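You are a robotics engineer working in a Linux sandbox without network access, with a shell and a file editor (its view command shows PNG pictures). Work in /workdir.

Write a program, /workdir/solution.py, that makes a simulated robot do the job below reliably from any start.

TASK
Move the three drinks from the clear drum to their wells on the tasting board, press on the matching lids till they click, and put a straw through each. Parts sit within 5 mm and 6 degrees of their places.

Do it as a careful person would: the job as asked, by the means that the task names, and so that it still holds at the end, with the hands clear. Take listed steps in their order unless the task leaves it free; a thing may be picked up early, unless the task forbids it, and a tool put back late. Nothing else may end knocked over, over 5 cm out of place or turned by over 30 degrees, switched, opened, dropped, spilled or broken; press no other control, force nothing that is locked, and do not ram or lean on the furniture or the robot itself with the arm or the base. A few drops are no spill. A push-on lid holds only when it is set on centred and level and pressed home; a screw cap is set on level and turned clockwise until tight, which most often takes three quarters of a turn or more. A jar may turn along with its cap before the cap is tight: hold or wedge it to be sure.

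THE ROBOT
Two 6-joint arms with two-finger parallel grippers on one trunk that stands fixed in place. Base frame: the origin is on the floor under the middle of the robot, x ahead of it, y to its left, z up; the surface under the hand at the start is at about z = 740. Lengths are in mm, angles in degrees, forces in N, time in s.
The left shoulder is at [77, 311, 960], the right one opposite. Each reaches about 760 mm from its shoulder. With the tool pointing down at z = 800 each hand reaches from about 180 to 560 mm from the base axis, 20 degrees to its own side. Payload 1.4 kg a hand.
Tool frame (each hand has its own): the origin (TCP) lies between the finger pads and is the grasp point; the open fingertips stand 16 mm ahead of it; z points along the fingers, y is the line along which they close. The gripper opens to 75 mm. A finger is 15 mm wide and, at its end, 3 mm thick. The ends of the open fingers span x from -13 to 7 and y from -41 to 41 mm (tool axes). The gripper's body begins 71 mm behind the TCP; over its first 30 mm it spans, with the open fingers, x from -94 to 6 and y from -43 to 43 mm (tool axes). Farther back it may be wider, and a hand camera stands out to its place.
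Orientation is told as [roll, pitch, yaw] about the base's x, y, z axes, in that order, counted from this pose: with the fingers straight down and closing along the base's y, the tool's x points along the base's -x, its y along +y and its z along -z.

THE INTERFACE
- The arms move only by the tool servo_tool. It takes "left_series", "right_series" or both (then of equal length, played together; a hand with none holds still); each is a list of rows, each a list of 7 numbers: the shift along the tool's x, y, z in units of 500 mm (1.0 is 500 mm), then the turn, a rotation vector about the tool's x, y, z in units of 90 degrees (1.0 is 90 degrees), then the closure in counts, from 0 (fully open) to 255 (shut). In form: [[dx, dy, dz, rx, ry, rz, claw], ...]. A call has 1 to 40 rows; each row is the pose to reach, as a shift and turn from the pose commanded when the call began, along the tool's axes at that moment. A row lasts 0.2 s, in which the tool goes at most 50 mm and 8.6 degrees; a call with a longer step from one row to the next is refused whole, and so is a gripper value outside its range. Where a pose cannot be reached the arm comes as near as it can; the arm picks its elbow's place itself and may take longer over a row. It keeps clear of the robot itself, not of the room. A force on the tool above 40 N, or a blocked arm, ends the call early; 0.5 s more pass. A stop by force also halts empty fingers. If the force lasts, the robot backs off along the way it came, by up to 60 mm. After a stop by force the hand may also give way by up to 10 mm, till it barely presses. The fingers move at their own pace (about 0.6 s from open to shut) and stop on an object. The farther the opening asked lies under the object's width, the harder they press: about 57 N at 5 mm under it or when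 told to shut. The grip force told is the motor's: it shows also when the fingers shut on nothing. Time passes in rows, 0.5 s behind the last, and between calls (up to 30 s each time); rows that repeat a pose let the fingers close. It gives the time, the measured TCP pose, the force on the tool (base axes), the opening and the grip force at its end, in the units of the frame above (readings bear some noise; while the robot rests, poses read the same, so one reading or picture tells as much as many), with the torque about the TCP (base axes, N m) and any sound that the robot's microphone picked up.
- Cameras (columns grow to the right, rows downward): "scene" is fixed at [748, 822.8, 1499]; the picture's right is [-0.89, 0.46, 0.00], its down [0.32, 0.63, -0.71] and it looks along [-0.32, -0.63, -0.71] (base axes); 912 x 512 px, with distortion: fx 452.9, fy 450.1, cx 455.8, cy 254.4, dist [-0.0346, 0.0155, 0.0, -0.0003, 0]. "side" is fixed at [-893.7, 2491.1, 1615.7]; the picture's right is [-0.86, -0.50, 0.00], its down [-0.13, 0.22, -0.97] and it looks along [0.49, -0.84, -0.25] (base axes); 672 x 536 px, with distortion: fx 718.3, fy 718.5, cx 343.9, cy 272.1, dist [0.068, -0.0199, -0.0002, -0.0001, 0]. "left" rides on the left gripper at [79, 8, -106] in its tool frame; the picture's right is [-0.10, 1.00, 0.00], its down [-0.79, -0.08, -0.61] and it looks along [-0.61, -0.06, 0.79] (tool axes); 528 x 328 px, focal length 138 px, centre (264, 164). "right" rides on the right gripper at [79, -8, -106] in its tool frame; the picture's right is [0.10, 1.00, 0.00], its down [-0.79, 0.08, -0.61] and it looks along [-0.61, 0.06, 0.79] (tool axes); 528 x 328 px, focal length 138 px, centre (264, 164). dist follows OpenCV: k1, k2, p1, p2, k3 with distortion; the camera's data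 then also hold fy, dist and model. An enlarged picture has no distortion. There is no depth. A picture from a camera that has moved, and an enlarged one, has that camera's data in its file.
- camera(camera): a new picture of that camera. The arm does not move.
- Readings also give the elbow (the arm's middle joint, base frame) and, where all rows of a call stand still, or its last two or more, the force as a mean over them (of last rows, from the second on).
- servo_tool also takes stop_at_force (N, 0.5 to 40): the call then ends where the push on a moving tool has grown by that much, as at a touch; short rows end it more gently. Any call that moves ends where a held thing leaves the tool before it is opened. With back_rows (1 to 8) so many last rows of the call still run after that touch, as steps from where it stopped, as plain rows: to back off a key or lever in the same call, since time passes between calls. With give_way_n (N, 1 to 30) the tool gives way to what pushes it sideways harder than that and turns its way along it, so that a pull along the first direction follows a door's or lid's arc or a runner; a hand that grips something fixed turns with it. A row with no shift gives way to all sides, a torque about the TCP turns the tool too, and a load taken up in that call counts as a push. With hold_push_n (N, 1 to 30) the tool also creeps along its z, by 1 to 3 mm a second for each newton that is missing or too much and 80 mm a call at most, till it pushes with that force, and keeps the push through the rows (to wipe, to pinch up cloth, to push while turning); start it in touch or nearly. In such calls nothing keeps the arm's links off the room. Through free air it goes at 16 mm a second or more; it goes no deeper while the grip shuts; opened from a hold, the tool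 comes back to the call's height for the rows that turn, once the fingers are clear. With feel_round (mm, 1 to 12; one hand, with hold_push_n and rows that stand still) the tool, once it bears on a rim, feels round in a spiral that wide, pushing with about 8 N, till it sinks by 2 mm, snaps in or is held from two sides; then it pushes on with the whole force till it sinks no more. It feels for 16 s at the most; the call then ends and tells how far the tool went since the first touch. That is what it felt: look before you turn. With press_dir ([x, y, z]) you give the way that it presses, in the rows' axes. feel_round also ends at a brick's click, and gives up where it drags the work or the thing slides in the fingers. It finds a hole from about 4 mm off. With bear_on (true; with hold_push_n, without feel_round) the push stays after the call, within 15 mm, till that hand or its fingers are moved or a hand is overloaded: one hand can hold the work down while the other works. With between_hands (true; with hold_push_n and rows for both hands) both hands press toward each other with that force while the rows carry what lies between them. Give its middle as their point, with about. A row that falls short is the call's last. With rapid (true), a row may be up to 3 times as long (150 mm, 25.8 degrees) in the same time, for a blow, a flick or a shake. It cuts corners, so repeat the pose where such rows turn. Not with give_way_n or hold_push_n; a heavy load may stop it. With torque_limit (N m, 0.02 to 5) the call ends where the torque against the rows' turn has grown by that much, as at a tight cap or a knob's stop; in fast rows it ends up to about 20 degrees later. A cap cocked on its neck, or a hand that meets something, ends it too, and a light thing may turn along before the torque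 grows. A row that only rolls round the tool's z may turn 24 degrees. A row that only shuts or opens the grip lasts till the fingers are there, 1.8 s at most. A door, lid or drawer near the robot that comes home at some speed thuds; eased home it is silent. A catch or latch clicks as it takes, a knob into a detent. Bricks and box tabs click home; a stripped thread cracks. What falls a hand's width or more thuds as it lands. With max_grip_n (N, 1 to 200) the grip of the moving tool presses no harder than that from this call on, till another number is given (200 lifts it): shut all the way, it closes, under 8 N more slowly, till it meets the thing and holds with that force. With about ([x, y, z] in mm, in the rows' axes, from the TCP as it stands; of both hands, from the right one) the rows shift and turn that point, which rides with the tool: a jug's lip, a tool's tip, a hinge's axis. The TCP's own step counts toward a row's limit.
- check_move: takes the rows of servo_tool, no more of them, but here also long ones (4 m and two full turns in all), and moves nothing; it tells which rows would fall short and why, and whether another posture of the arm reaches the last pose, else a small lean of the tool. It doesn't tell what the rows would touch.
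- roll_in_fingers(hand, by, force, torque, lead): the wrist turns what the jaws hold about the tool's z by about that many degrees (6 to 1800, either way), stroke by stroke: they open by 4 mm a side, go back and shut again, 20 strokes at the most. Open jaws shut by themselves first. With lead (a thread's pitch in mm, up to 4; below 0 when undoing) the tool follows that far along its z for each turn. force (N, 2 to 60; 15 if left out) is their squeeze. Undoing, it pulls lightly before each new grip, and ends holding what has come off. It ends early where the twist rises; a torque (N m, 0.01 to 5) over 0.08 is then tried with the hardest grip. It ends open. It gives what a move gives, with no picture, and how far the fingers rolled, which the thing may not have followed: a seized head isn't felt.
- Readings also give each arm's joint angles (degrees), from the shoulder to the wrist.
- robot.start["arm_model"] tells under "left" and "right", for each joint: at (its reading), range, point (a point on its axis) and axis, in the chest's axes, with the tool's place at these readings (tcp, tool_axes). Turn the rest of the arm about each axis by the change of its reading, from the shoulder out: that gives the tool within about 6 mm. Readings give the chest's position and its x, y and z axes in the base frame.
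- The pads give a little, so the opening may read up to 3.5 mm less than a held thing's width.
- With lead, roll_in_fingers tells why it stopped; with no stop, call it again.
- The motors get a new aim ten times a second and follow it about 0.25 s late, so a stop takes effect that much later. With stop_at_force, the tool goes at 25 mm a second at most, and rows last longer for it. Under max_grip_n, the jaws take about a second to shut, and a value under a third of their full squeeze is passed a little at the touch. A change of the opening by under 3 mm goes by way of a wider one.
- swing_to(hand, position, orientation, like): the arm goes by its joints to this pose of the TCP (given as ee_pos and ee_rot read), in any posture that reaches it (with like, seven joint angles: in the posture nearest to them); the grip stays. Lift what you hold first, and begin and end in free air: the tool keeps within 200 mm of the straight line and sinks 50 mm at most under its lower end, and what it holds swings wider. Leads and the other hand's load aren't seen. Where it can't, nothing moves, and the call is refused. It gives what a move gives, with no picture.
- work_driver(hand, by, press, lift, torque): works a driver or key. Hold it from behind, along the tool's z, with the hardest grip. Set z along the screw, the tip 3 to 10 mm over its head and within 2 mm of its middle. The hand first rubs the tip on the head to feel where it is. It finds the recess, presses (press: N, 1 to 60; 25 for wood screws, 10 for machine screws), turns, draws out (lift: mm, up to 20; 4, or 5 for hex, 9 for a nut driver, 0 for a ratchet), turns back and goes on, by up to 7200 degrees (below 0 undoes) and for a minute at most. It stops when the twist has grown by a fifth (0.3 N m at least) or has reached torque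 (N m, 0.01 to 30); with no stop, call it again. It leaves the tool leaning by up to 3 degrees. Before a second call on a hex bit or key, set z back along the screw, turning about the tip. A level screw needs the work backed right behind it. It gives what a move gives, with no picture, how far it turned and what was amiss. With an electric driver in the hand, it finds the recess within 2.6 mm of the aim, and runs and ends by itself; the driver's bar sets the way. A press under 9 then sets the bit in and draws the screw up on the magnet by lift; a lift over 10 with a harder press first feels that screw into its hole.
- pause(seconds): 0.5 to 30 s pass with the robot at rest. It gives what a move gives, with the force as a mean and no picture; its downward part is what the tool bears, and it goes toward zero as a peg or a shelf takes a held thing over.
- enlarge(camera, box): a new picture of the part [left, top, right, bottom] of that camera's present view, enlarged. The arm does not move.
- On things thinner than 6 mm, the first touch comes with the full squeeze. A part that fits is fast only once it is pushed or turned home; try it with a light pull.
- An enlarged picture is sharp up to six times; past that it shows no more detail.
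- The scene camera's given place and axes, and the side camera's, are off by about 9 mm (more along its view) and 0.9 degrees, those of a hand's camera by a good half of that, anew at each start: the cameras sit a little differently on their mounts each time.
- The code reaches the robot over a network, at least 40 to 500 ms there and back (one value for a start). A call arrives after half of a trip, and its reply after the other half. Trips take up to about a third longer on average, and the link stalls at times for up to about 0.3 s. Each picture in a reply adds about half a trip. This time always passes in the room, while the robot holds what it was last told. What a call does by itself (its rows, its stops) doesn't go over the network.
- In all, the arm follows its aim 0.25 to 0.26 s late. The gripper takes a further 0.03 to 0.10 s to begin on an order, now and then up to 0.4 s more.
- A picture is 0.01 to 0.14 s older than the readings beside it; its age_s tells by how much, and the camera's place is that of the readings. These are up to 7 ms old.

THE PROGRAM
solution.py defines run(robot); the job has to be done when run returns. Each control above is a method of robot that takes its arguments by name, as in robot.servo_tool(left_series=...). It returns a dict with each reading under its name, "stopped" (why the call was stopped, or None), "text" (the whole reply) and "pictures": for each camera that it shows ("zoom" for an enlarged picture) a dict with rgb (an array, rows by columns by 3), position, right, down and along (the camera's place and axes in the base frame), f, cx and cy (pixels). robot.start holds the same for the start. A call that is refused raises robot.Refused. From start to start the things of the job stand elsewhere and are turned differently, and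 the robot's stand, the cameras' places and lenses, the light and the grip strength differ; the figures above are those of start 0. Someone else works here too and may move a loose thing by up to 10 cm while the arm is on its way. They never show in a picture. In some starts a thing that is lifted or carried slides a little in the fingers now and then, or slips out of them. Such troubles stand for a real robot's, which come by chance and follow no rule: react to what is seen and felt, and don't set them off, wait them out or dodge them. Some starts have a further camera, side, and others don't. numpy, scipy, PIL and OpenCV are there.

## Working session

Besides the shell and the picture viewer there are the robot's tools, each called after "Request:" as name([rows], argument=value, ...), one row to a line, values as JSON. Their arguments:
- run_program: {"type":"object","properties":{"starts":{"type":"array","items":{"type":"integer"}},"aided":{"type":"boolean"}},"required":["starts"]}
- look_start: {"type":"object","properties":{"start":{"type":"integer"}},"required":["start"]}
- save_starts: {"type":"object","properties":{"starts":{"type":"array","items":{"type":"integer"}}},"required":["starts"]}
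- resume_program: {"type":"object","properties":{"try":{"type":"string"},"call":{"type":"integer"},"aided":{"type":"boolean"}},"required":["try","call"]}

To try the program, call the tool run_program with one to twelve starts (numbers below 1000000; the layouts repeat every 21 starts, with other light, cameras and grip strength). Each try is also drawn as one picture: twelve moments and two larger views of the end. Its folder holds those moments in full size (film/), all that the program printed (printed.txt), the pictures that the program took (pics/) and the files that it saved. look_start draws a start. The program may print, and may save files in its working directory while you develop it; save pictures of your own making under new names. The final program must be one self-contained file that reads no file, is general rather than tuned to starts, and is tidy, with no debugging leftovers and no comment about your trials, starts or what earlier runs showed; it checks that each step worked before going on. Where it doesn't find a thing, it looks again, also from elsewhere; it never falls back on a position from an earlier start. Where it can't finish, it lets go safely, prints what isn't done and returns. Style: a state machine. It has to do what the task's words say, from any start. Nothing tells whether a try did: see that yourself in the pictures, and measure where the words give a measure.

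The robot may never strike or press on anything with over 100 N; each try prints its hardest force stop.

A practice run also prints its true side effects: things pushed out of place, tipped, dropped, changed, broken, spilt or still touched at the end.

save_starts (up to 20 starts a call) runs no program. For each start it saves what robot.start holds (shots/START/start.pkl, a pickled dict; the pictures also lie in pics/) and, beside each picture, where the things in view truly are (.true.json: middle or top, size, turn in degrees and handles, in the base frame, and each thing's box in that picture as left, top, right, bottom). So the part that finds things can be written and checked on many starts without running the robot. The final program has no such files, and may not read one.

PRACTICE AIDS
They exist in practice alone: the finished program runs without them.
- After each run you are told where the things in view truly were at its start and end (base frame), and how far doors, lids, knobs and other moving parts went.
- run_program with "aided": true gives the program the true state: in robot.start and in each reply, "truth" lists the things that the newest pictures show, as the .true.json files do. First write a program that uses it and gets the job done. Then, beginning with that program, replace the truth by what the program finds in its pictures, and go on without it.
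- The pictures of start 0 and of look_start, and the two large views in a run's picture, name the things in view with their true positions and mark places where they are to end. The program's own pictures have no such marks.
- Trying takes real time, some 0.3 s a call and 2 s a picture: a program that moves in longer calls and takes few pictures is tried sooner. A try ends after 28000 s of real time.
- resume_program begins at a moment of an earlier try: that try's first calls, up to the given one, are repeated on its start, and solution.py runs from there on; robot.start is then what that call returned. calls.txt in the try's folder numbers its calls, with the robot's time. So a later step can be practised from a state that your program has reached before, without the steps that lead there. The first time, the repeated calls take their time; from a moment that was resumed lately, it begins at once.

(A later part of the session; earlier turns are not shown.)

View /workdir/pics/a.png

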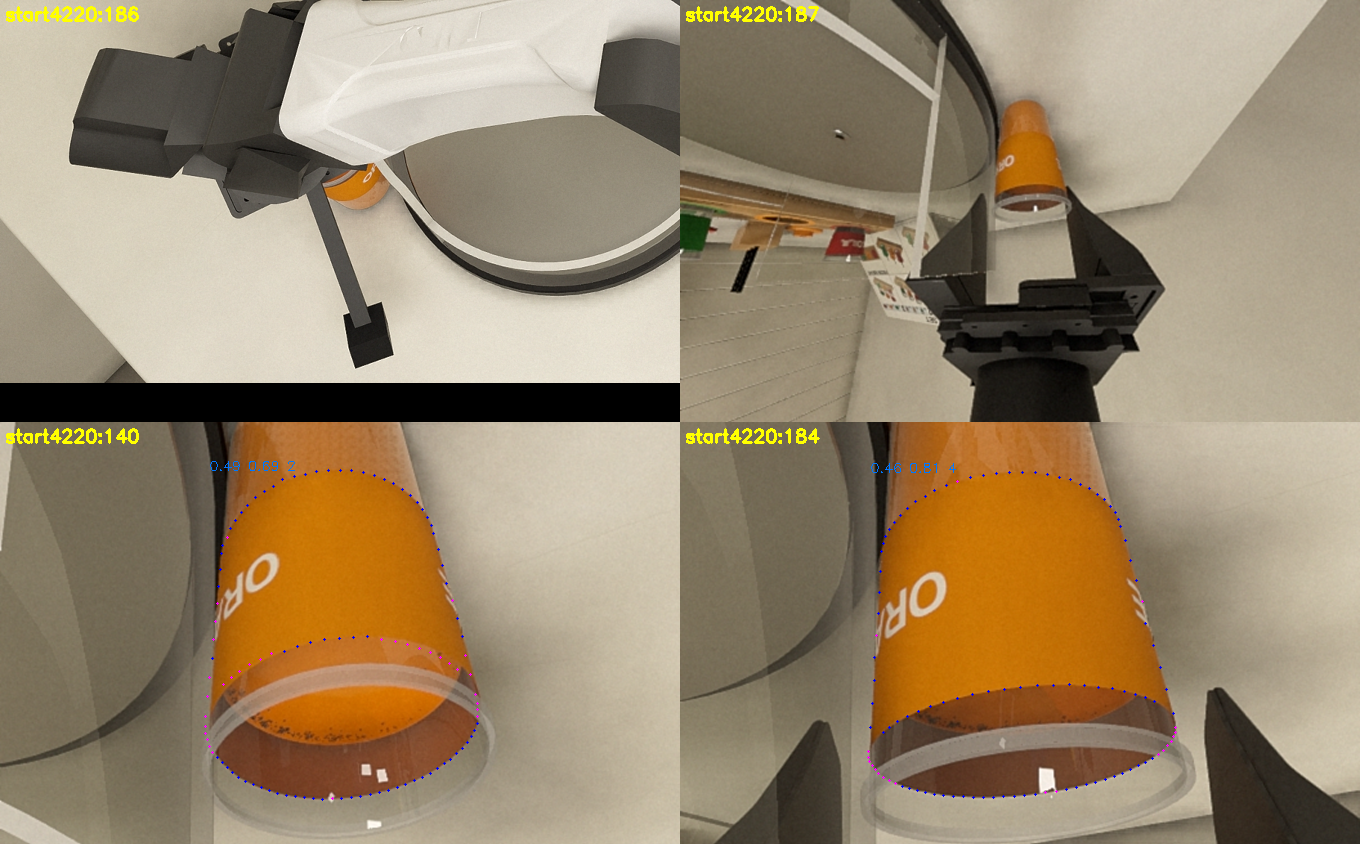

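```bash
cd /workdir && wc -l src/*.py solution.py && cat build.sh && cat src/p1_base.py
```

```text
   223 src/p1_base.py
   211 src/p2_view.py
   270 src/p3_arm.py
   345 src/p4_scene.py
   222 src/p5_plan.py
   341 src/p6_job.py
  1687 solution.py
  3299 total
#!/bin/bash
cd /workdir
if [ "$1" = final ]; then cat src/p[1-6]*.py | grep -v '#DEV' > solution.py; else cat src/p[1-6]*.py dev/trace.py > solution.py; fi
python3 -m py_compile solution.py && wc -l solution.py
"""Sets up the tasting board: cups into their wells, lids pressed on, a straw through each.

Lengths are in mm, angles in degrees, forces in N. A pose is a 4 x 4 matrix.
"""
import collections
import contextlib
import itertools
import re

import cv2
import numpy as np
from scipy.ndimage import gaussian_filter1d

TABLE = 740.0
COLOURS = ("red", "orange", "green")
DRINKS = dict(zip(COLOURS, ("cola", "orange", "lime")))
SIDES = {"left": 1, "right": -1}
UP = np.array([0.0, 0.0, 1.0])

# Sizes of the parts. A part's frame has its origin in the middle of its underside.
BOARD_HALF, BOARD_TOP, WELL_FLOOR = (135.0, 50.0), 30.0, 8.0
WELLS = {colour: np.array([85.0 * (k - 1), 8.0, WELL_FLOOR]) for k, colour in enumerate(COLOURS)}
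BLOCK_HALF, BLOCK_TOP = (70.0, 25.0), 50.0
BLOCK_HOLES = [np.array([x, 0.0, 6.0]) for x in (-45.0, 0.0, 45.0)]
CUP_TOP, LID_TOP, LID_FLANGE, STRAW_LENGTH = 86.0, 20.0, 7.5, 140.0
SLEEVE = (24.37, 33.2), (28.26, 75.6)  # radius and height of the edges of a cup's coloured band
CUP_SQUASH = 0.952  # how much of its width a cup keeps between the fingers
LID_SEAT, STRAW_SEAT = 81.0, 4.0
DRUM_FLOOR, DRUM_RADIUS, DRUM_LOW, DRUM_HIGH = 14.0, 122.5, 50.0, 125.0
LEAFLET_HALF, LEAFLET_LENGTH, LEAFLET_LEAN = 210.0, 297.0, 27.0
WALLS = np.array([370.0, 420.0])  # beside and behind the table, in the frame of the straws' block
FULL_OPENING = 75.0
# Doubts about a pose, as shifts and turns: of a tool from one posture to the next, of a part that has just been
# gripped, and of one that may have slid in the fingers.
WANDER = np.array([0.8, 0.8, 0.8, 0.2, 0.2, 0.2])
GRIPPED = np.array([1.5, 1.0, 2.0, 2.0, 2.5, 0.0])
SLID = np.array([2.0, 0.2, 3.0, 0.3, 5.0, 0.0])


# ---------------------------------------------------------------- geometry

def rotation(vector):
    return cv2.Rodrigues(np.radians(np.asarray(vector, float)))[0]


def turn_of(matrix):
    """The rotation vector of a rotation or a pose."""
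    m = matrix[:3, :3]
    axis = np.array([m[2, 1] - m[1, 2], m[0, 2] - m[2, 0], m[1, 0] - m[0, 1]]) / 2
    sine = np.linalg.norm(axis)
    return axis * np.degrees(np.arctan2(sine, (np.trace(m) - 1) / 2)) / max(sine, 1e-12)


def pose(place=(0, 0, 0), turn=(0, 0, 0)):
    out = np.eye(4)
    out[:3, :3], out[:3, 3] = rotation(turn), place
    return out


def inverse(a):
    out = np.eye(4)
    out[:3, :3], out[:3, 3] = a[:3, :3].T, -a[:3, :3].T @ a[:3, 3]
    return out


def carry(a, points):
    """The points of frame a, given in the frame that a stands in."""
    return np.asarray(points) @ a[:3, :3].T + a[:3, 3]


def shifted(a, by):
    out = a.copy()
    out[:3, 3] += by
    return out


def lean_of(a):
    """The angle between a frame's z axis and the vertical."""
    return float(np.degrees(np.arccos(np.clip(a[2, 2], -1, 1))))


def tool_pose(place, yaw, tilt, point=(0, 0, 0)):
    """The tool with its own point at a place, its fingers tilted outward and closing level."""
    out = pose(turn=(0, 0, yaw)) @ pose(turn=(0, 180 - tilt, 0))
    return shifted(out, np.asarray(place) - carry(out, point))


def ramp(values, zero, one):
    return np.clip((values - zero) / (one - zero), 0, 1)


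def wrap(angle):
    return (angle + 180) % 360 - 180


def grid(*ticks):
    return np.array(list(itertools.product(*ticks)), float)


def level_offsets(reach, step):
    ticks = np.arange(-round(reach / step), round(reach / step) + 1) * step
    offsets = grid(ticks, ticks, [0])
    return offsets[np.linalg.norm(offsets, axis=1) <= reach + step / 2]


def circles(*rings, count=64):
    """Points on circles round the z axis, each given as (radius, height)."""
    angle = np.linspace(0, 2 * np.pi, count, endpoint=False)
    return np.vstack([np.c_[r * np.cos(angle), r * np.sin(angle), np.full(count, z)] for r, z in rings])


def box_points(half, top):
    return grid(np.linspace(-half[0], half[0], 12), (-half[1], half[1]), (0, top))


def corner_gap(*excess):
    """Signed distance to a solid, from the signed distances to its faces."""
    excess = np.array(excess)
    return np.linalg.norm(np.maximum(excess, 0), axis=0) + np.minimum(excess.max(0), 0)


def box_gap(p, half, top):
    return corner_gap(abs(p[..., 0]) - half[0], abs(p[..., 1]) - half[1], abs(p[..., 2] - top / 2) - top / 2)


def cone_gap(p, radii, heights):
    return corner_gap(np.hypot(p[..., 0], p[..., 1]) - np.interp(p[..., 2], heights, radii),
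                      np.maximum(heights[0] - p[..., 2], p[..., 2] - heights[1]))


def drum_gap(p):
    wall = abs(np.hypot(p[..., 0], p[..., 1]) - DRUM_RADIUS) - 3
    return np.minimum.reduce([cone_gap(p, (128, 128), (0, DRUM_FLOOR)),
                              corner_gap(wall, p[..., 2] - DRUM_LOW),
                              corner_gap(wall, p[..., 2] - DRUM_HIGH, -p[..., 0] - 5)])


def leaflet_gap(p):
    q = p @ rotation((0, LEAFLET_LEAN, 0))
    return corner_gap(-q[..., 0], abs(q[..., 1]) - LEAFLET_HALF, q[..., 2] - LEAFLET_LENGTH, p[..., 0] - 195)


def trunk_gap(p):
    """The distance from the plate and the shoulders, as far as the robot keeps clear of them."""
    shoulders = corner_gap(np.hypot(p[..., 0] - 60, abs(p[..., 1]) - 300) - 52, p[..., 2] - 1010)
    return np.minimum(corner_gap(p[..., 0] - 150, p[..., 2] - 860), shoulders)


# For each kind of thing: the signed distance to it, and its convex parts with their hues.
GAPS = {
    "board": lambda p: box_gap(p, BOARD_HALF, BOARD_TOP),
    "block": lambda p: box_gap(p, BLOCK_HALF, BLOCK_TOP),
    "cup": lambda p: cone_gap(p, (21, 30), (0, CUP_TOP)),
    "lid": lambda p: np.minimum(cone_gap(p, (32.5, 32.5), (0, LID_FLANGE)), cone_gap(p, (16.7, 16.7), (0, LID_TOP))),
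    "straw": lambda p: cone_gap(p, (3.5, 3.5), (0, STRAW_LENGTH)),
    "drum": drum_gap,
    "leaflet": leaflet_gap,
}
PARTS = {
    "board": [(circles((32, BOARD_TOP - WELL_FLOOR)) + WELLS[c], c) for c in COLOURS]
             + [(box_points(BOARD_HALF, BOARD_TOP), "wood")],
    "block": [(box_points(BLOCK_HALF, BLOCK_TOP), "wood")],
    "cup": [(circles(*SLEEVE), None)],
    "lid": [(circles((32.5, 0), (32.5, 5.3), (31.3, LID_FLANGE)), None),
            (circles((16.6, LID_FLANGE), (16.6, LID_TOP)), None)],
    "straw": [(circles((3.5, 0), (3.5, STRAW_LENGTH), count=16), "black")],
}
# Points that show a hue (weight above 0) or lack it (below 0) from any side, and the turns to try.
PRINTS = {"red": [(183, 88), (397, 41), (318, 72), (181, 208), (305, 226), (263, 42)],
          "green": [(240, 107), (321, 41), (373, 92), (242, 228), (381, 225), (186, 42)],
          "wood": [(211, 98), (345, 82), (211, 218), (342, 226), (75, 115), (200, 245)]}
MARKS = {
    "board": [(circles((28.5, BOARD_TOP - WELL_FLOOR), count=6) + WELLS[c], c, 0.4) for c in ("red", "green")]
             + [(grid((-126, -42, 42, 126), (-41, 41), [BOARD_TOP]), "wood", 0.5),
                (grid((-100, 0, 100), (-75, 75), [15]), "wood", -0.5)],
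    "block": [(grid((-62, -22, 22, 62), (-18, 18), [45]), "wood", 0.6),
              (np.vstack([grid((-45, 45), (-55, 55), [25]), grid((-100, 100), [0], [25])]), "wood", -0.6),
              (grid((-45, 0, 45), [0], (90, 130)), "grey", 0.5),
              (grid((-67, -22, 22, 67), [0], [120]), "grey", -0.5)],
    "cup": [(circles((24, 42), (26, 68), count=10), None, 1.3), (circles((46, 55), count=10), None, -1.3)],
    "lid": [(circles((12, LID_TOP), (28, 6), (29, 4), count=10), None, 1), (circles((41, 3), count=10), None, -1)],
    "drum": [(circles((127, 6), count=40), "grey", 2), (circles((141, 2), (112, DRUM_FLOOR), count=40), "grey", -2)],
    "leaflet": [(np.array([(0, LEAFLET_HALF - u, LEAFLET_LENGTH - v) for u, v in spots]) @ rotation((0, -LEAFLET_LEAN, 0)),
                 hue, 0.4) for hue, spots in PRINTS.items()],
}
TURNS = {"board": np.arange(0, 360, 6), "block": np.arange(-180, 0, 7.5), "leaflet": np.arange(-75, 76, 3)}
# The height at which a loose part is gripped; the point of its axis there is its pivot.
GRIP_HEIGHT = {"cup": CUP_TOP, "lid": 15.0, "straw": 127.0}


def fingertip(opening, side):
    """The corners of a finger's end, in the tool's frame."""
    corners = [(6.5, 14, 2.6), (5.9, 15.4, 2.6), (4.5, 16, 2.6), (-5, 16, 2.6), (-6.5, 15, 2.6), (6.5, -8, 6.6), (-26, -8, 5.7)]
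    return np.array([(x, side * (opening / 2 + y), z) for x, z, thick in corners for y in (0.1, thick)])


def hand_balls(opening, hand):
    """Balls (x, y, z, radius) that fill the hand, in the tool's frame. The last four are its camera."""
    balls = []
    for z in (14.5, 9, 3, -3, -10, -18, -27, -37, -48, -60):
        radius = np.interp(z, (-52, -8, 16), (12, 3.3, 1.3))
        back = np.interp(z, (-48, -36, -24, -8, 16), (-96, -59, -42, -26, -6.5))
        for x in np.linspace(back + radius, 6.5 - radius, 3 if z > 5 else 5):
            balls += [(x, side * (opening / 2 + radius), z, radius) for side in (-1, 1)]
    balls += [(x, y, -81, 18) for x in (-79, -56, -32, -9) for y in (-36, -12, 12, 36)]
    balls += [(-45, 0, z, 33) for z in (-115, -145, -175)]
    balls += [(-70, -43, -170, 42), (-95, 0, -170, 42), (-70, 43, -170, 42)]
    return np.array(balls + [(0, 0, -120, 14), (28, 0, -120, 14), (56, 5 * hand, -120, 14), (88, 9 * hand, -120, 20)])


class Thing:
    """A thing of the scene. Its pose is kept in the tool that holds it, in the thing it sits in, or in the world."""

    def __init__(self, kind, name, colour=None):
        self.kind, self.name, self.colour = kind, name, colour
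        self.parts = [(points, hue or colour) for points, hue in PARTS.get(kind, [])]
        self.marks = [(points, hue or colour, weight) for points, hue, weight in MARKS.get(kind, [])]
        self.pivot = UP * GRIP_HEIGHT.get(kind, 0)
        self.anchor = self.holder = self.base = None

    def stack(self):
        """The thing and all that it rests on."""
        return [self, *(self.base.stack() if self.base else [])]
```

```bash
cd /workdir && ls src && cat src/p4*.py
```

```text
p1_base.py
p2_view.py
p3_arm.py
p4_scene.py
p5_plan.py
p6_job.py


# ---------------------------------------------------------------- the scene

def frame_of(place, right, down, along):
    left, _, back = np.linalg.svd(np.array([right, down, along]).T)
    out = pose(place)
    out[:3, :3] = left @ back
    return out


class Camera:
    """A camera in the room or on a hand, with the estimate of how it truly sits."""

    def __init__(self, robot, name, belief, arm=None):
        picture = robot.start["pictures"][name]
        self.name, self.belief, self.arm = name, belief, arm
        self.white = white_of(picture["rgb"])
        self.size = np.array(picture["rgb"].shape[1::-1], float)
        self.focal, self.centre = picture["f"], np.array([picture["cx"], picture["cy"]])
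        self.mount = frame_of(*(picture[key] for key in ("position", "right", "down", "along")))
        if arm:
            self.mount = inverse(arm.links[-1]) @ self.mount
        self.keys = [self, *(arm.keys if arm else [])]
        belief.reset(self, [5, 5, 10, 0.5, 0.5, 0.5] if arm else [9, 9, 16, 0.8, 0.8, 0.8])

    def stance(self):
        """A function that gives, from the belief's mean, the true pose of the camera as it stands now."""
        tool = self.arm.stance() if self.arm else lambda mean: np.eye(4)
        return lambda mean=None: tool(mean) @ self.mount @ self.belief.pose(self, mean)

    def box_round(self, points):
        """The part of the picture that holds these points of the world."""
        seen = carry(inverse(self.stance()()), points).reshape(-1, 3)
        spots = np.clip(seen[:, :2] / np.maximum(seen[:, 2:], 20) * self.focal + self.centre, 0, self.size)
        half = self.size / 2 * np.clip(((np.ptp(spots, axis=0) + 18) / self.size).max(), 1 / 6, 1)
        middle = np.clip((spots.min(0) + spots.max(0)) / 2, half, self.size - half)
        return np.r_[middle - half, middle + half].round().tolist()


class Scene:
    """Finds the things on the table and keeps track of them, of the arms and of the cameras."""

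    def __init__(self, robot):
        self.robot, self.belief = robot, Belief()
        self.arms = [Arm(robot, name, self.belief) for name in SIDES]
        self.cameras = {arm: Camera(robot, arm.name, self.belief, arm) for arm in self.arms}
        self.overhead = Camera(robot, "scene", self.belief)
        self.board, self.block, self.leaflet, self.drum = (Thing(kind, kind) for kind in ("board", "block", "leaflet", "drum"))
        self.cups = {colour: Thing("cup", DRINKS[colour] + " cup", colour) for colour in COLOURS}
        self.lids = {colour: Thing("lid", colour + " lid", colour) for colour in COLOURS}
        self.straws = [Thing("straw", "straw") for _ in BLOCK_HOLES]
        plainest = ("green", "red", "orange")
        self.things = [self.board, self.block, *map(self.lids.get, plainest), self.leaflet, self.drum,
                       *map(self.cups.get, plainest), *self.straws]
        self.fingers = {arm: Thing("fingers", "fingers") for arm in self.arms}
        for arm, fingers in self.fingers.items():
            self.put(fingers, arm.tool(), np.zeros(6), holder=arm)

    def put(self, thing, place, spread, holder=None, base=None):
        thing.holder, thing.base = holder, base
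        thing.anchor = inverse(self.ground(thing)) @ place
        self.belief.reset(thing, spread)

    def ground(self, thing, mean=None):
        """The frame in which the thing's pose is kept."""
        if thing.holder:
            return thing.holder.stance()(mean)
        return self.where(thing.base, mean) if thing.base else np.eye(4)

    def where(self, thing, mean=None):
        change = pose(thing.pivot) @ self.belief.pose(thing, mean) @ pose(-thing.pivot)
        return self.ground(thing, mean) @ thing.anchor @ change

    def known(self, *but):
        return [thing for thing in self.things if thing.anchor is not None and thing not in but]

    def gap(self, thing, points):
        return GAPS[thing.kind](carry(inverse(self.where(thing)), points))

    def drop(self, thing):
        """How far a held thing hangs over the table, or over what stands there."""
        foot = self.where(thing)[:3, 3]
        depths = np.arange(0, max(foot[2] - TABLE, 1))
        gaps = np.min([self.gap(other, foot - depths[:, None] * UP) for other in self.known(thing)], axis=0)
        return depths[gaps < 0].min(initial=depths[-1])

    def view(self, camera, points=None, picture=None):
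        """A view of the camera, enlarged on some points if they are given."""
        if picture is None:
            box = [0, 0, *camera.size.tolist()] if points is None else camera.box_round(points)
            picture = self.robot.enlarge(camera=camera.name, box=box)["pictures"]["zoom"]
        balls = []
        for arm in self.arms:
            local = hand_balls(arm.opening, arm.side)
            if arm is camera.arm:
                local = local[:-4]
            else:
                ends = carry(inverse(arm.links[-1]), arm.links[:5, :3, 3])
                local = np.vstack([local, np.c_[np.linspace(ends[:-1], ends[1:], 6).reshape(-1, 3), np.full(24, 45)]])
            balls.append((arm.stance(), local))
        return View(camera, picture, balls)

    def in_sight(self, view, thing, points):
        """Which points of a thing are neither hidden by the robot or another thing, nor lost against the juice."""
        rays = view.stance()[:3, 3] - points
        lengths = np.linalg.norm(rays, axis=1, keepdims=True)
        rays /= lengths
        free = np.ones(len(points), bool)
        margin = 1.0 if thing.holder and view.camera.arm else 2.5
        for tool, balls in view.balls if thing.kind != "fingers" else []:
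            offsets = carry(tool(), balls[:, :3]) - points[:, None]
            along = np.clip(np.einsum("pbk,pk->pb", offsets, rays), 0, lengths)
            free &= (np.linalg.norm(offsets - along[..., None] * rays[:, None], axis=-1) > balls[:, 3] + margin).all(1)
        along = np.minimum(np.linspace(1.4, 15.5, 60) ** 2, lengths)
        steps = rays[:, None] * along[..., None]
        for other in self.known(thing, self.drum):
            free &= (self.gap(other, points[:, None] + steps) > np.minimum(along / 4 - 0.5, 1.5)).all(1)
            if thing.holder and thing.colour == other.colour == "orange" and other.kind == "cup":
                free &= (self.gap(other, points[:, None] - steps) > 0).all(1)
        return free

    def relation(self, view, thing):
        """The thing's pose in the view's camera as a function of the belief, and the blocks it rests on."""
        keys = [*thing.stack(), *view.camera.keys, *(thing.holder.keys if thing.holder else [])]
        return (lambda mean: inverse(view.stance(mean)) @ self.where(thing, mean)), keys

    def doubt(self, relation, keys):
        """The standard deviation, across the line of sight, of a place that a camera sees."""
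        place = relation(self.belief.mean)[:3, 3]
        slopes = self.belief.slopes(relation, self.belief.mean, keys)
        moves = np.cross(slopes[:3].T + np.cross(slopes[3:].T, place), place / np.linalg.norm(place))
        return np.sqrt(np.linalg.eigvalsh(moves.T @ self.belief.cov @ moves)[-1])

    def outline(self, view, thing, mean):
        """The part of a thing's outline that a view shows, or None where that is too little to go by."""
        place = self.where(thing, mean)
        out = Outline(view, thing, inverse(view.stance(mean)) @ place)
        out.keep(view.shows(out.spots(), 4) & (out.points[:, 2] > -6.5))
        out.keep(self.in_sight(view, thing, carry(view.stance() @ out.seen_as, out.points)))
        count, scale = {"board": (45, 0.25), "straw": (18, 0.55)}.get(thing.kind, (28, 0.25))
        return out if len(out.points) >= count and out.scale >= scale else None

    def match(self, view, thing):
        """A rough match: its score, the mean of the belief for it, the outline there and the shift that it needs."""
        key, entry, ticks = thing, 0, [0]
        reach, step = np.clip(3 * self.doubt(*self.relation(view, thing)) + 2, 4, 50), 2.3
        if thing.kind == "fingers":
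            key, entry, step = view.camera, 2, 1.2
            ticks = np.arange(-36, 37, 3)
        elif thing.holder:
            entry, reach, ticks = 4, min(reach, 9 if view.camera.arm else 14), np.arange(-16, 17, 2)
        slot = self.belief.slots[key][entry]
        spread = 3.6 * np.sqrt(self.belief.cov[slot, slot]) + 1
        matches = []
        for tick in ticks:
            mean = self.belief.mean + tick * (np.arange(len(self.belief.mean)) == slot)
            outline = abs(tick) <= spread and self.outline(view, thing, mean)
            if outline:
                sight = carry(outline.seen_as, outline.points).mean(0)
                shifts = level_offsets(reach, step) @ np.linalg.svd(sight[None])[2][::-1]
                scores = outline.scores(shifts, step) * (1 - 0.3 * ((shifts ** 2).sum(1) / reach ** 2 + (tick / spread) ** 2))
                matches.append((scores.max(), mean, outline, shifts[scores.argmax()]))
        return max(matches, key=lambda match: match[0], default=None)

    def refine(self, view, thing):
        """A fine match: the share of the outline that lies on edges, 0 if too little, and the belief that follows."""
        match = self.match(view, thing)
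        if match is None:
            return None
        score, mean, outline, shift = match
        if score < 0.12:
            return 0, None
        relation, keys = self.relation(view, thing)
        noise, blur, blur_doubt = np.hypot(0.3, 0.12 * outline.scale), 0.0, 1.0 if thing.kind == "straw" else 0.25
        for span in (4, 2, 1.5):
            edges, found = outline.edges(shift, max(2, span * outline.scale))
            slopes = self.belief.slopes(relation, mean, keys)
            for softness in (20 if span == 4 else 4, 3, 1.5):
                seen = carry(relation(mean), outline.points)
                misses = ((edges - view.project(seen)) * outline.normals).sum(1)
                pulls = np.c_[outline.normals, -(outline.normals * seen[:, :2]).sum(1) / seen[:, 2]] * view.focal / seen[:, 2:]
                rows = np.c_[pulls, np.cross(seen, pulls)]
                weights = found / (1 + ((misses - blur) / noise / softness) ** 2) / noise ** 2 / 6
                # Blur moves all edges outward or inward alike, so that much of the misses tells little.
                common = weights / (weights.sum() + blur_doubt ** -2)
                blur, weighted = common @ misses, (rows - common @ rows).T * weights
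                information = weighted @ rows
                evidence = weighted @ misses + information @ slopes @ (mean - self.belief.mean)
                mean, cov, surprise = self.belief.updated(slopes, information, evidence)
            outline, shift = self.outline(view, thing, mean) or outline, np.zeros(3)
        share = np.mean(found & (abs(misses - blur) < 3 * noise))
        self.note(view, thing, outline, edges, found & (abs(misses - blur) < 3 * noise), score, share, surprise)  #DEV
        least = 0.72 if thing.kind == "fingers" else np.interp(outline.scale, (1, 2), (0.55, 0.38))
        return share * (share >= least and surprise < 45), (mean, cov)

    def fit(self, view, thing, least=0.0):
        """Fits the thing's outline in a view. Tells whether it is there, or None where the view cannot tell."""
        best = self.refine(view, thing)
        if best is None:
            return None
        if thing.holder and thing in self.things and best[0] < 0.85:
            before = self.belief.copy()
            self.belief.fade(thing, 1, SLID)
            slid = self.refine(view, thing) or best
            self.belief.restore(before)
            self.note_slid(thing, best[0], slid[0])  #DEV
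            if slid[0] > max(best[0], 0.5) + 0.12:
                best = slid
        if best[0] <= least:
            return False
        self.belief.mean, self.belief.cov = best[1]
        return True

    def discover(self, thing, views, near=None):
        """Seeks a thing all over the table, or near a place, and takes it as found if the views agree."""
        origin, size = (np.array([130, -720, TABLE]), (200, 380)) if near is None else (np.r_[near[:2] - 140, TABLE], (70, 70))
        places = origin + CELL * grid(range(size[0]), range(size[1]), [0]).reshape(*size, 3)
        others = [other for other in self.known() if thing not in other.stack()]
        taken = [(carry(self.where(other), points), hue) for other in others for points, hue in other.parts]
        turns = TURNS.get(thing.kind, [0])
        total = np.zeros((len(turns), *size), np.float32)
        for view in views:
            middle = pose(places.mean((0, 1)))
            blur = 2 * self.doubt(lambda mean: inverse(view.stance(mean)) @ middle, view.camera.keys)
            disc = cv2.getStructuringElement(cv2.MORPH_ELLIPSE, (2 * int(min(blur, 36) / CELL) + 3,) * 2)
            votes = view.votes(thing, origin + UP * (7 if thing.kind == "cup" else 0), size, turns, taken)
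            total += np.array([cv2.dilate(layer, disc) ** 2 + 0.2 * layer ** 2 for layer in votes])
        for other in others:
            if other is not self.drum and thing is not self.drum and not other.holder:
                total *= self.gap(other, places + 5 * UP) > 12
        before = thing.anchor, thing.holder, thing.base, self.belief.copy()
        for _ in range(4):
            turn, *cell = np.unravel_index(total.argmax(), total.shape)
            place = places[tuple(cell)]
            self.note_peak(thing, place, turns[turn], total.max())  #DEV
            if total.max() < 0.1:
                break
            if self.confirm(thing, pose(place, UP * turns[turn]), views, total.max()):
                return True
            thing.anchor, thing.holder, thing.base = before[:3]
            self.belief.restore(before[3])
            total *= np.linalg.norm(places - place, axis=-1) > 35
        return False

    def confirm(self, thing, place, views, votes):
        """Sets a thing down at a place in the belief and tells whether the views bear that out."""
        if thing is self.drum:
            place[:3, :3] = (self.where(self.block) @ pose(turn=90 * UP))[:3, :3]
        if not thing.parts:
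            self.put(thing, place, np.zeros(6))
            return votes > 0.3
        if thing.kind in GRIP_HEIGHT and self.drum.anchor is not None and self.gap(self.drum, place[:3, 3] + 5 * UP) < 0:
            place = shifted(place, UP * DRUM_FLOOR)
        self.put(thing, place, [10, 10, 0.3, 0.1, 0.1, 4 if thing.kind in TURNS else 0])
        seen = []
        for view in views:
            self.loosen(view.camera)
            seen.append(self.fit(view, thing))
        self.note_seen(thing, seen)  #DEV
        return seen.count(True) >= max(1 + (len(views) > 3 and votes < 1.2), seen.count(False))

    def free_holes(self, straw):
        """The places in the block where no other straw is known to stand."""
        holes = carry(self.where(self.block), BLOCK_HOLES) if self.block.anchor is not None else []
        others = [other for other in self.known(straw) if other.kind == "straw"]
        return [hole for hole in holes if all(self.gap(other, hole + 20 * UP) > 20 for other in others)]

    def seek_straws(self, camera):
        """Looks closely at the free holes of the block for the straws that are not known."""
        for straw in self.straws:
            for hole in self.free_holes(straw) if straw.anchor is None else []:
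                self.put(straw, pose(hole), [1.5, 1.5, 0.3, 0.6, 0.6, 0], base=self.block)
                if self.look(camera, [self.block, straw])[straw]:
                    break
                straw.anchor = None

    def complete(self, views):
        """Seeks in the views all that is not known, and tells whether nothing is missing."""
        for view in views if self.known() else []:
            self.loosen(view.camera)
            self.track(view, [thing for thing in self.known() if thing.parts and not thing.base])
        for thing in self.things:
            if thing.anchor is None and thing not in self.straws:
                self.discover(thing, views)
        self.seek_straws(self.overhead)
        return len(self.known()) == len(self.things)

    def loosen(self, camera):
        """Makes room for what differs from one picture of a camera to another."""
        if camera.arm:
            self.belief.fade(camera.arm.keys[-1], 0, WANDER)
        else:
            self.belief.fade(camera, 1, [0.3, 0.3, 0.3, 0.01, 0.01, 0.01])

    def calibrate(self, arm):
        """Finds from the fingertips how the camera sits on the hand, and tells whether that worked."""
        fingers = self.fingers[arm]
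        fingers.parts = [(fingertip(arm.opening, side), "grey") for side in (-1, 1)]
        tips = np.vstack([points for points, _ in fingers.parts])
        self.belief.reset(fingers, [0.15] * 3 + [0.3] * 3)
        return self.fit(self.view(self.cameras[arm], carry(arm.tool(), tips * 1.4)), fingers)

    def extent(self, things):
        return np.vstack([carry(self.where(thing), points[::3]) for thing in things for points, _ in thing.parts])

    def look(self, camera, things):
        """Fits things, and what they rest on, in a new picture of them, and tells for each whether it is there."""
        stacked = {part for thing in things for part in thing.stack()}
        order = sorted(filter(stacked.__contains__, self.things), key=lambda thing: (bool(thing.holder), len(thing.stack())))
        return self.track(self.view(camera, self.extent(things)), order)

    def track(self, view, things):
        if not view.camera.arm:
            self.loosen(view.camera)
        for thing in things:
            self.belief.fade(thing, 1, [0.15, 0.15, 0.3, 0.3, 0.3, 0] if thing.holder else [0.15, 0.15, 0, 0, 0, 0])
        seen = {thing: self.fit(view, thing) for thing in things}
        standing = [seen[thing] for thing in things if not thing.holder]
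        if view.camera.arm and standing.count(False) > standing.count(True):
            before = self.belief.copy()
            self.belief.fade(view.camera.arm.keys[-1], 1, 5 * WANDER)
            found = {thing: True for thing in things if not seen[thing] and self.fit(view, thing, 0.6)}
            seen.update(found)
            if not found:
                self.belief.restore(before)
        return seen

    def review(self, arm):
        """Looks over the table and finds again what is not in its place. Returns the things that have moved."""
        things = [thing for thing in self.known() if thing.parts and not (thing.holder or thing.base)]
        views = [self.view(self.cameras[arm]), self.view(self.overhead, self.extent(things) + circles((100, 0), count=4)[:, None])]
        seen = [self.track(view, things) for view in views]
        if not all(any(result[thing] for result in seen) for thing in things):
            views += [self.view(camera) for camera in self.cameras.values() if camera.arm is not arm]
            seen.append(self.track(views[-1], things))
        moved = []
        for thing in things:
            results = [result[thing] for result in seen]
            before = self.where(thing)
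            if False in results and True not in results and self.discover(thing, views, before[:3, 3]):
                change = inverse(before) @ self.where(thing)
                if np.linalg.norm(change[:3, 3]) > 8 or thing.kind in TURNS and abs(turn_of(change)[2]) > 5:
                    moved.append(thing)
        return moved
```

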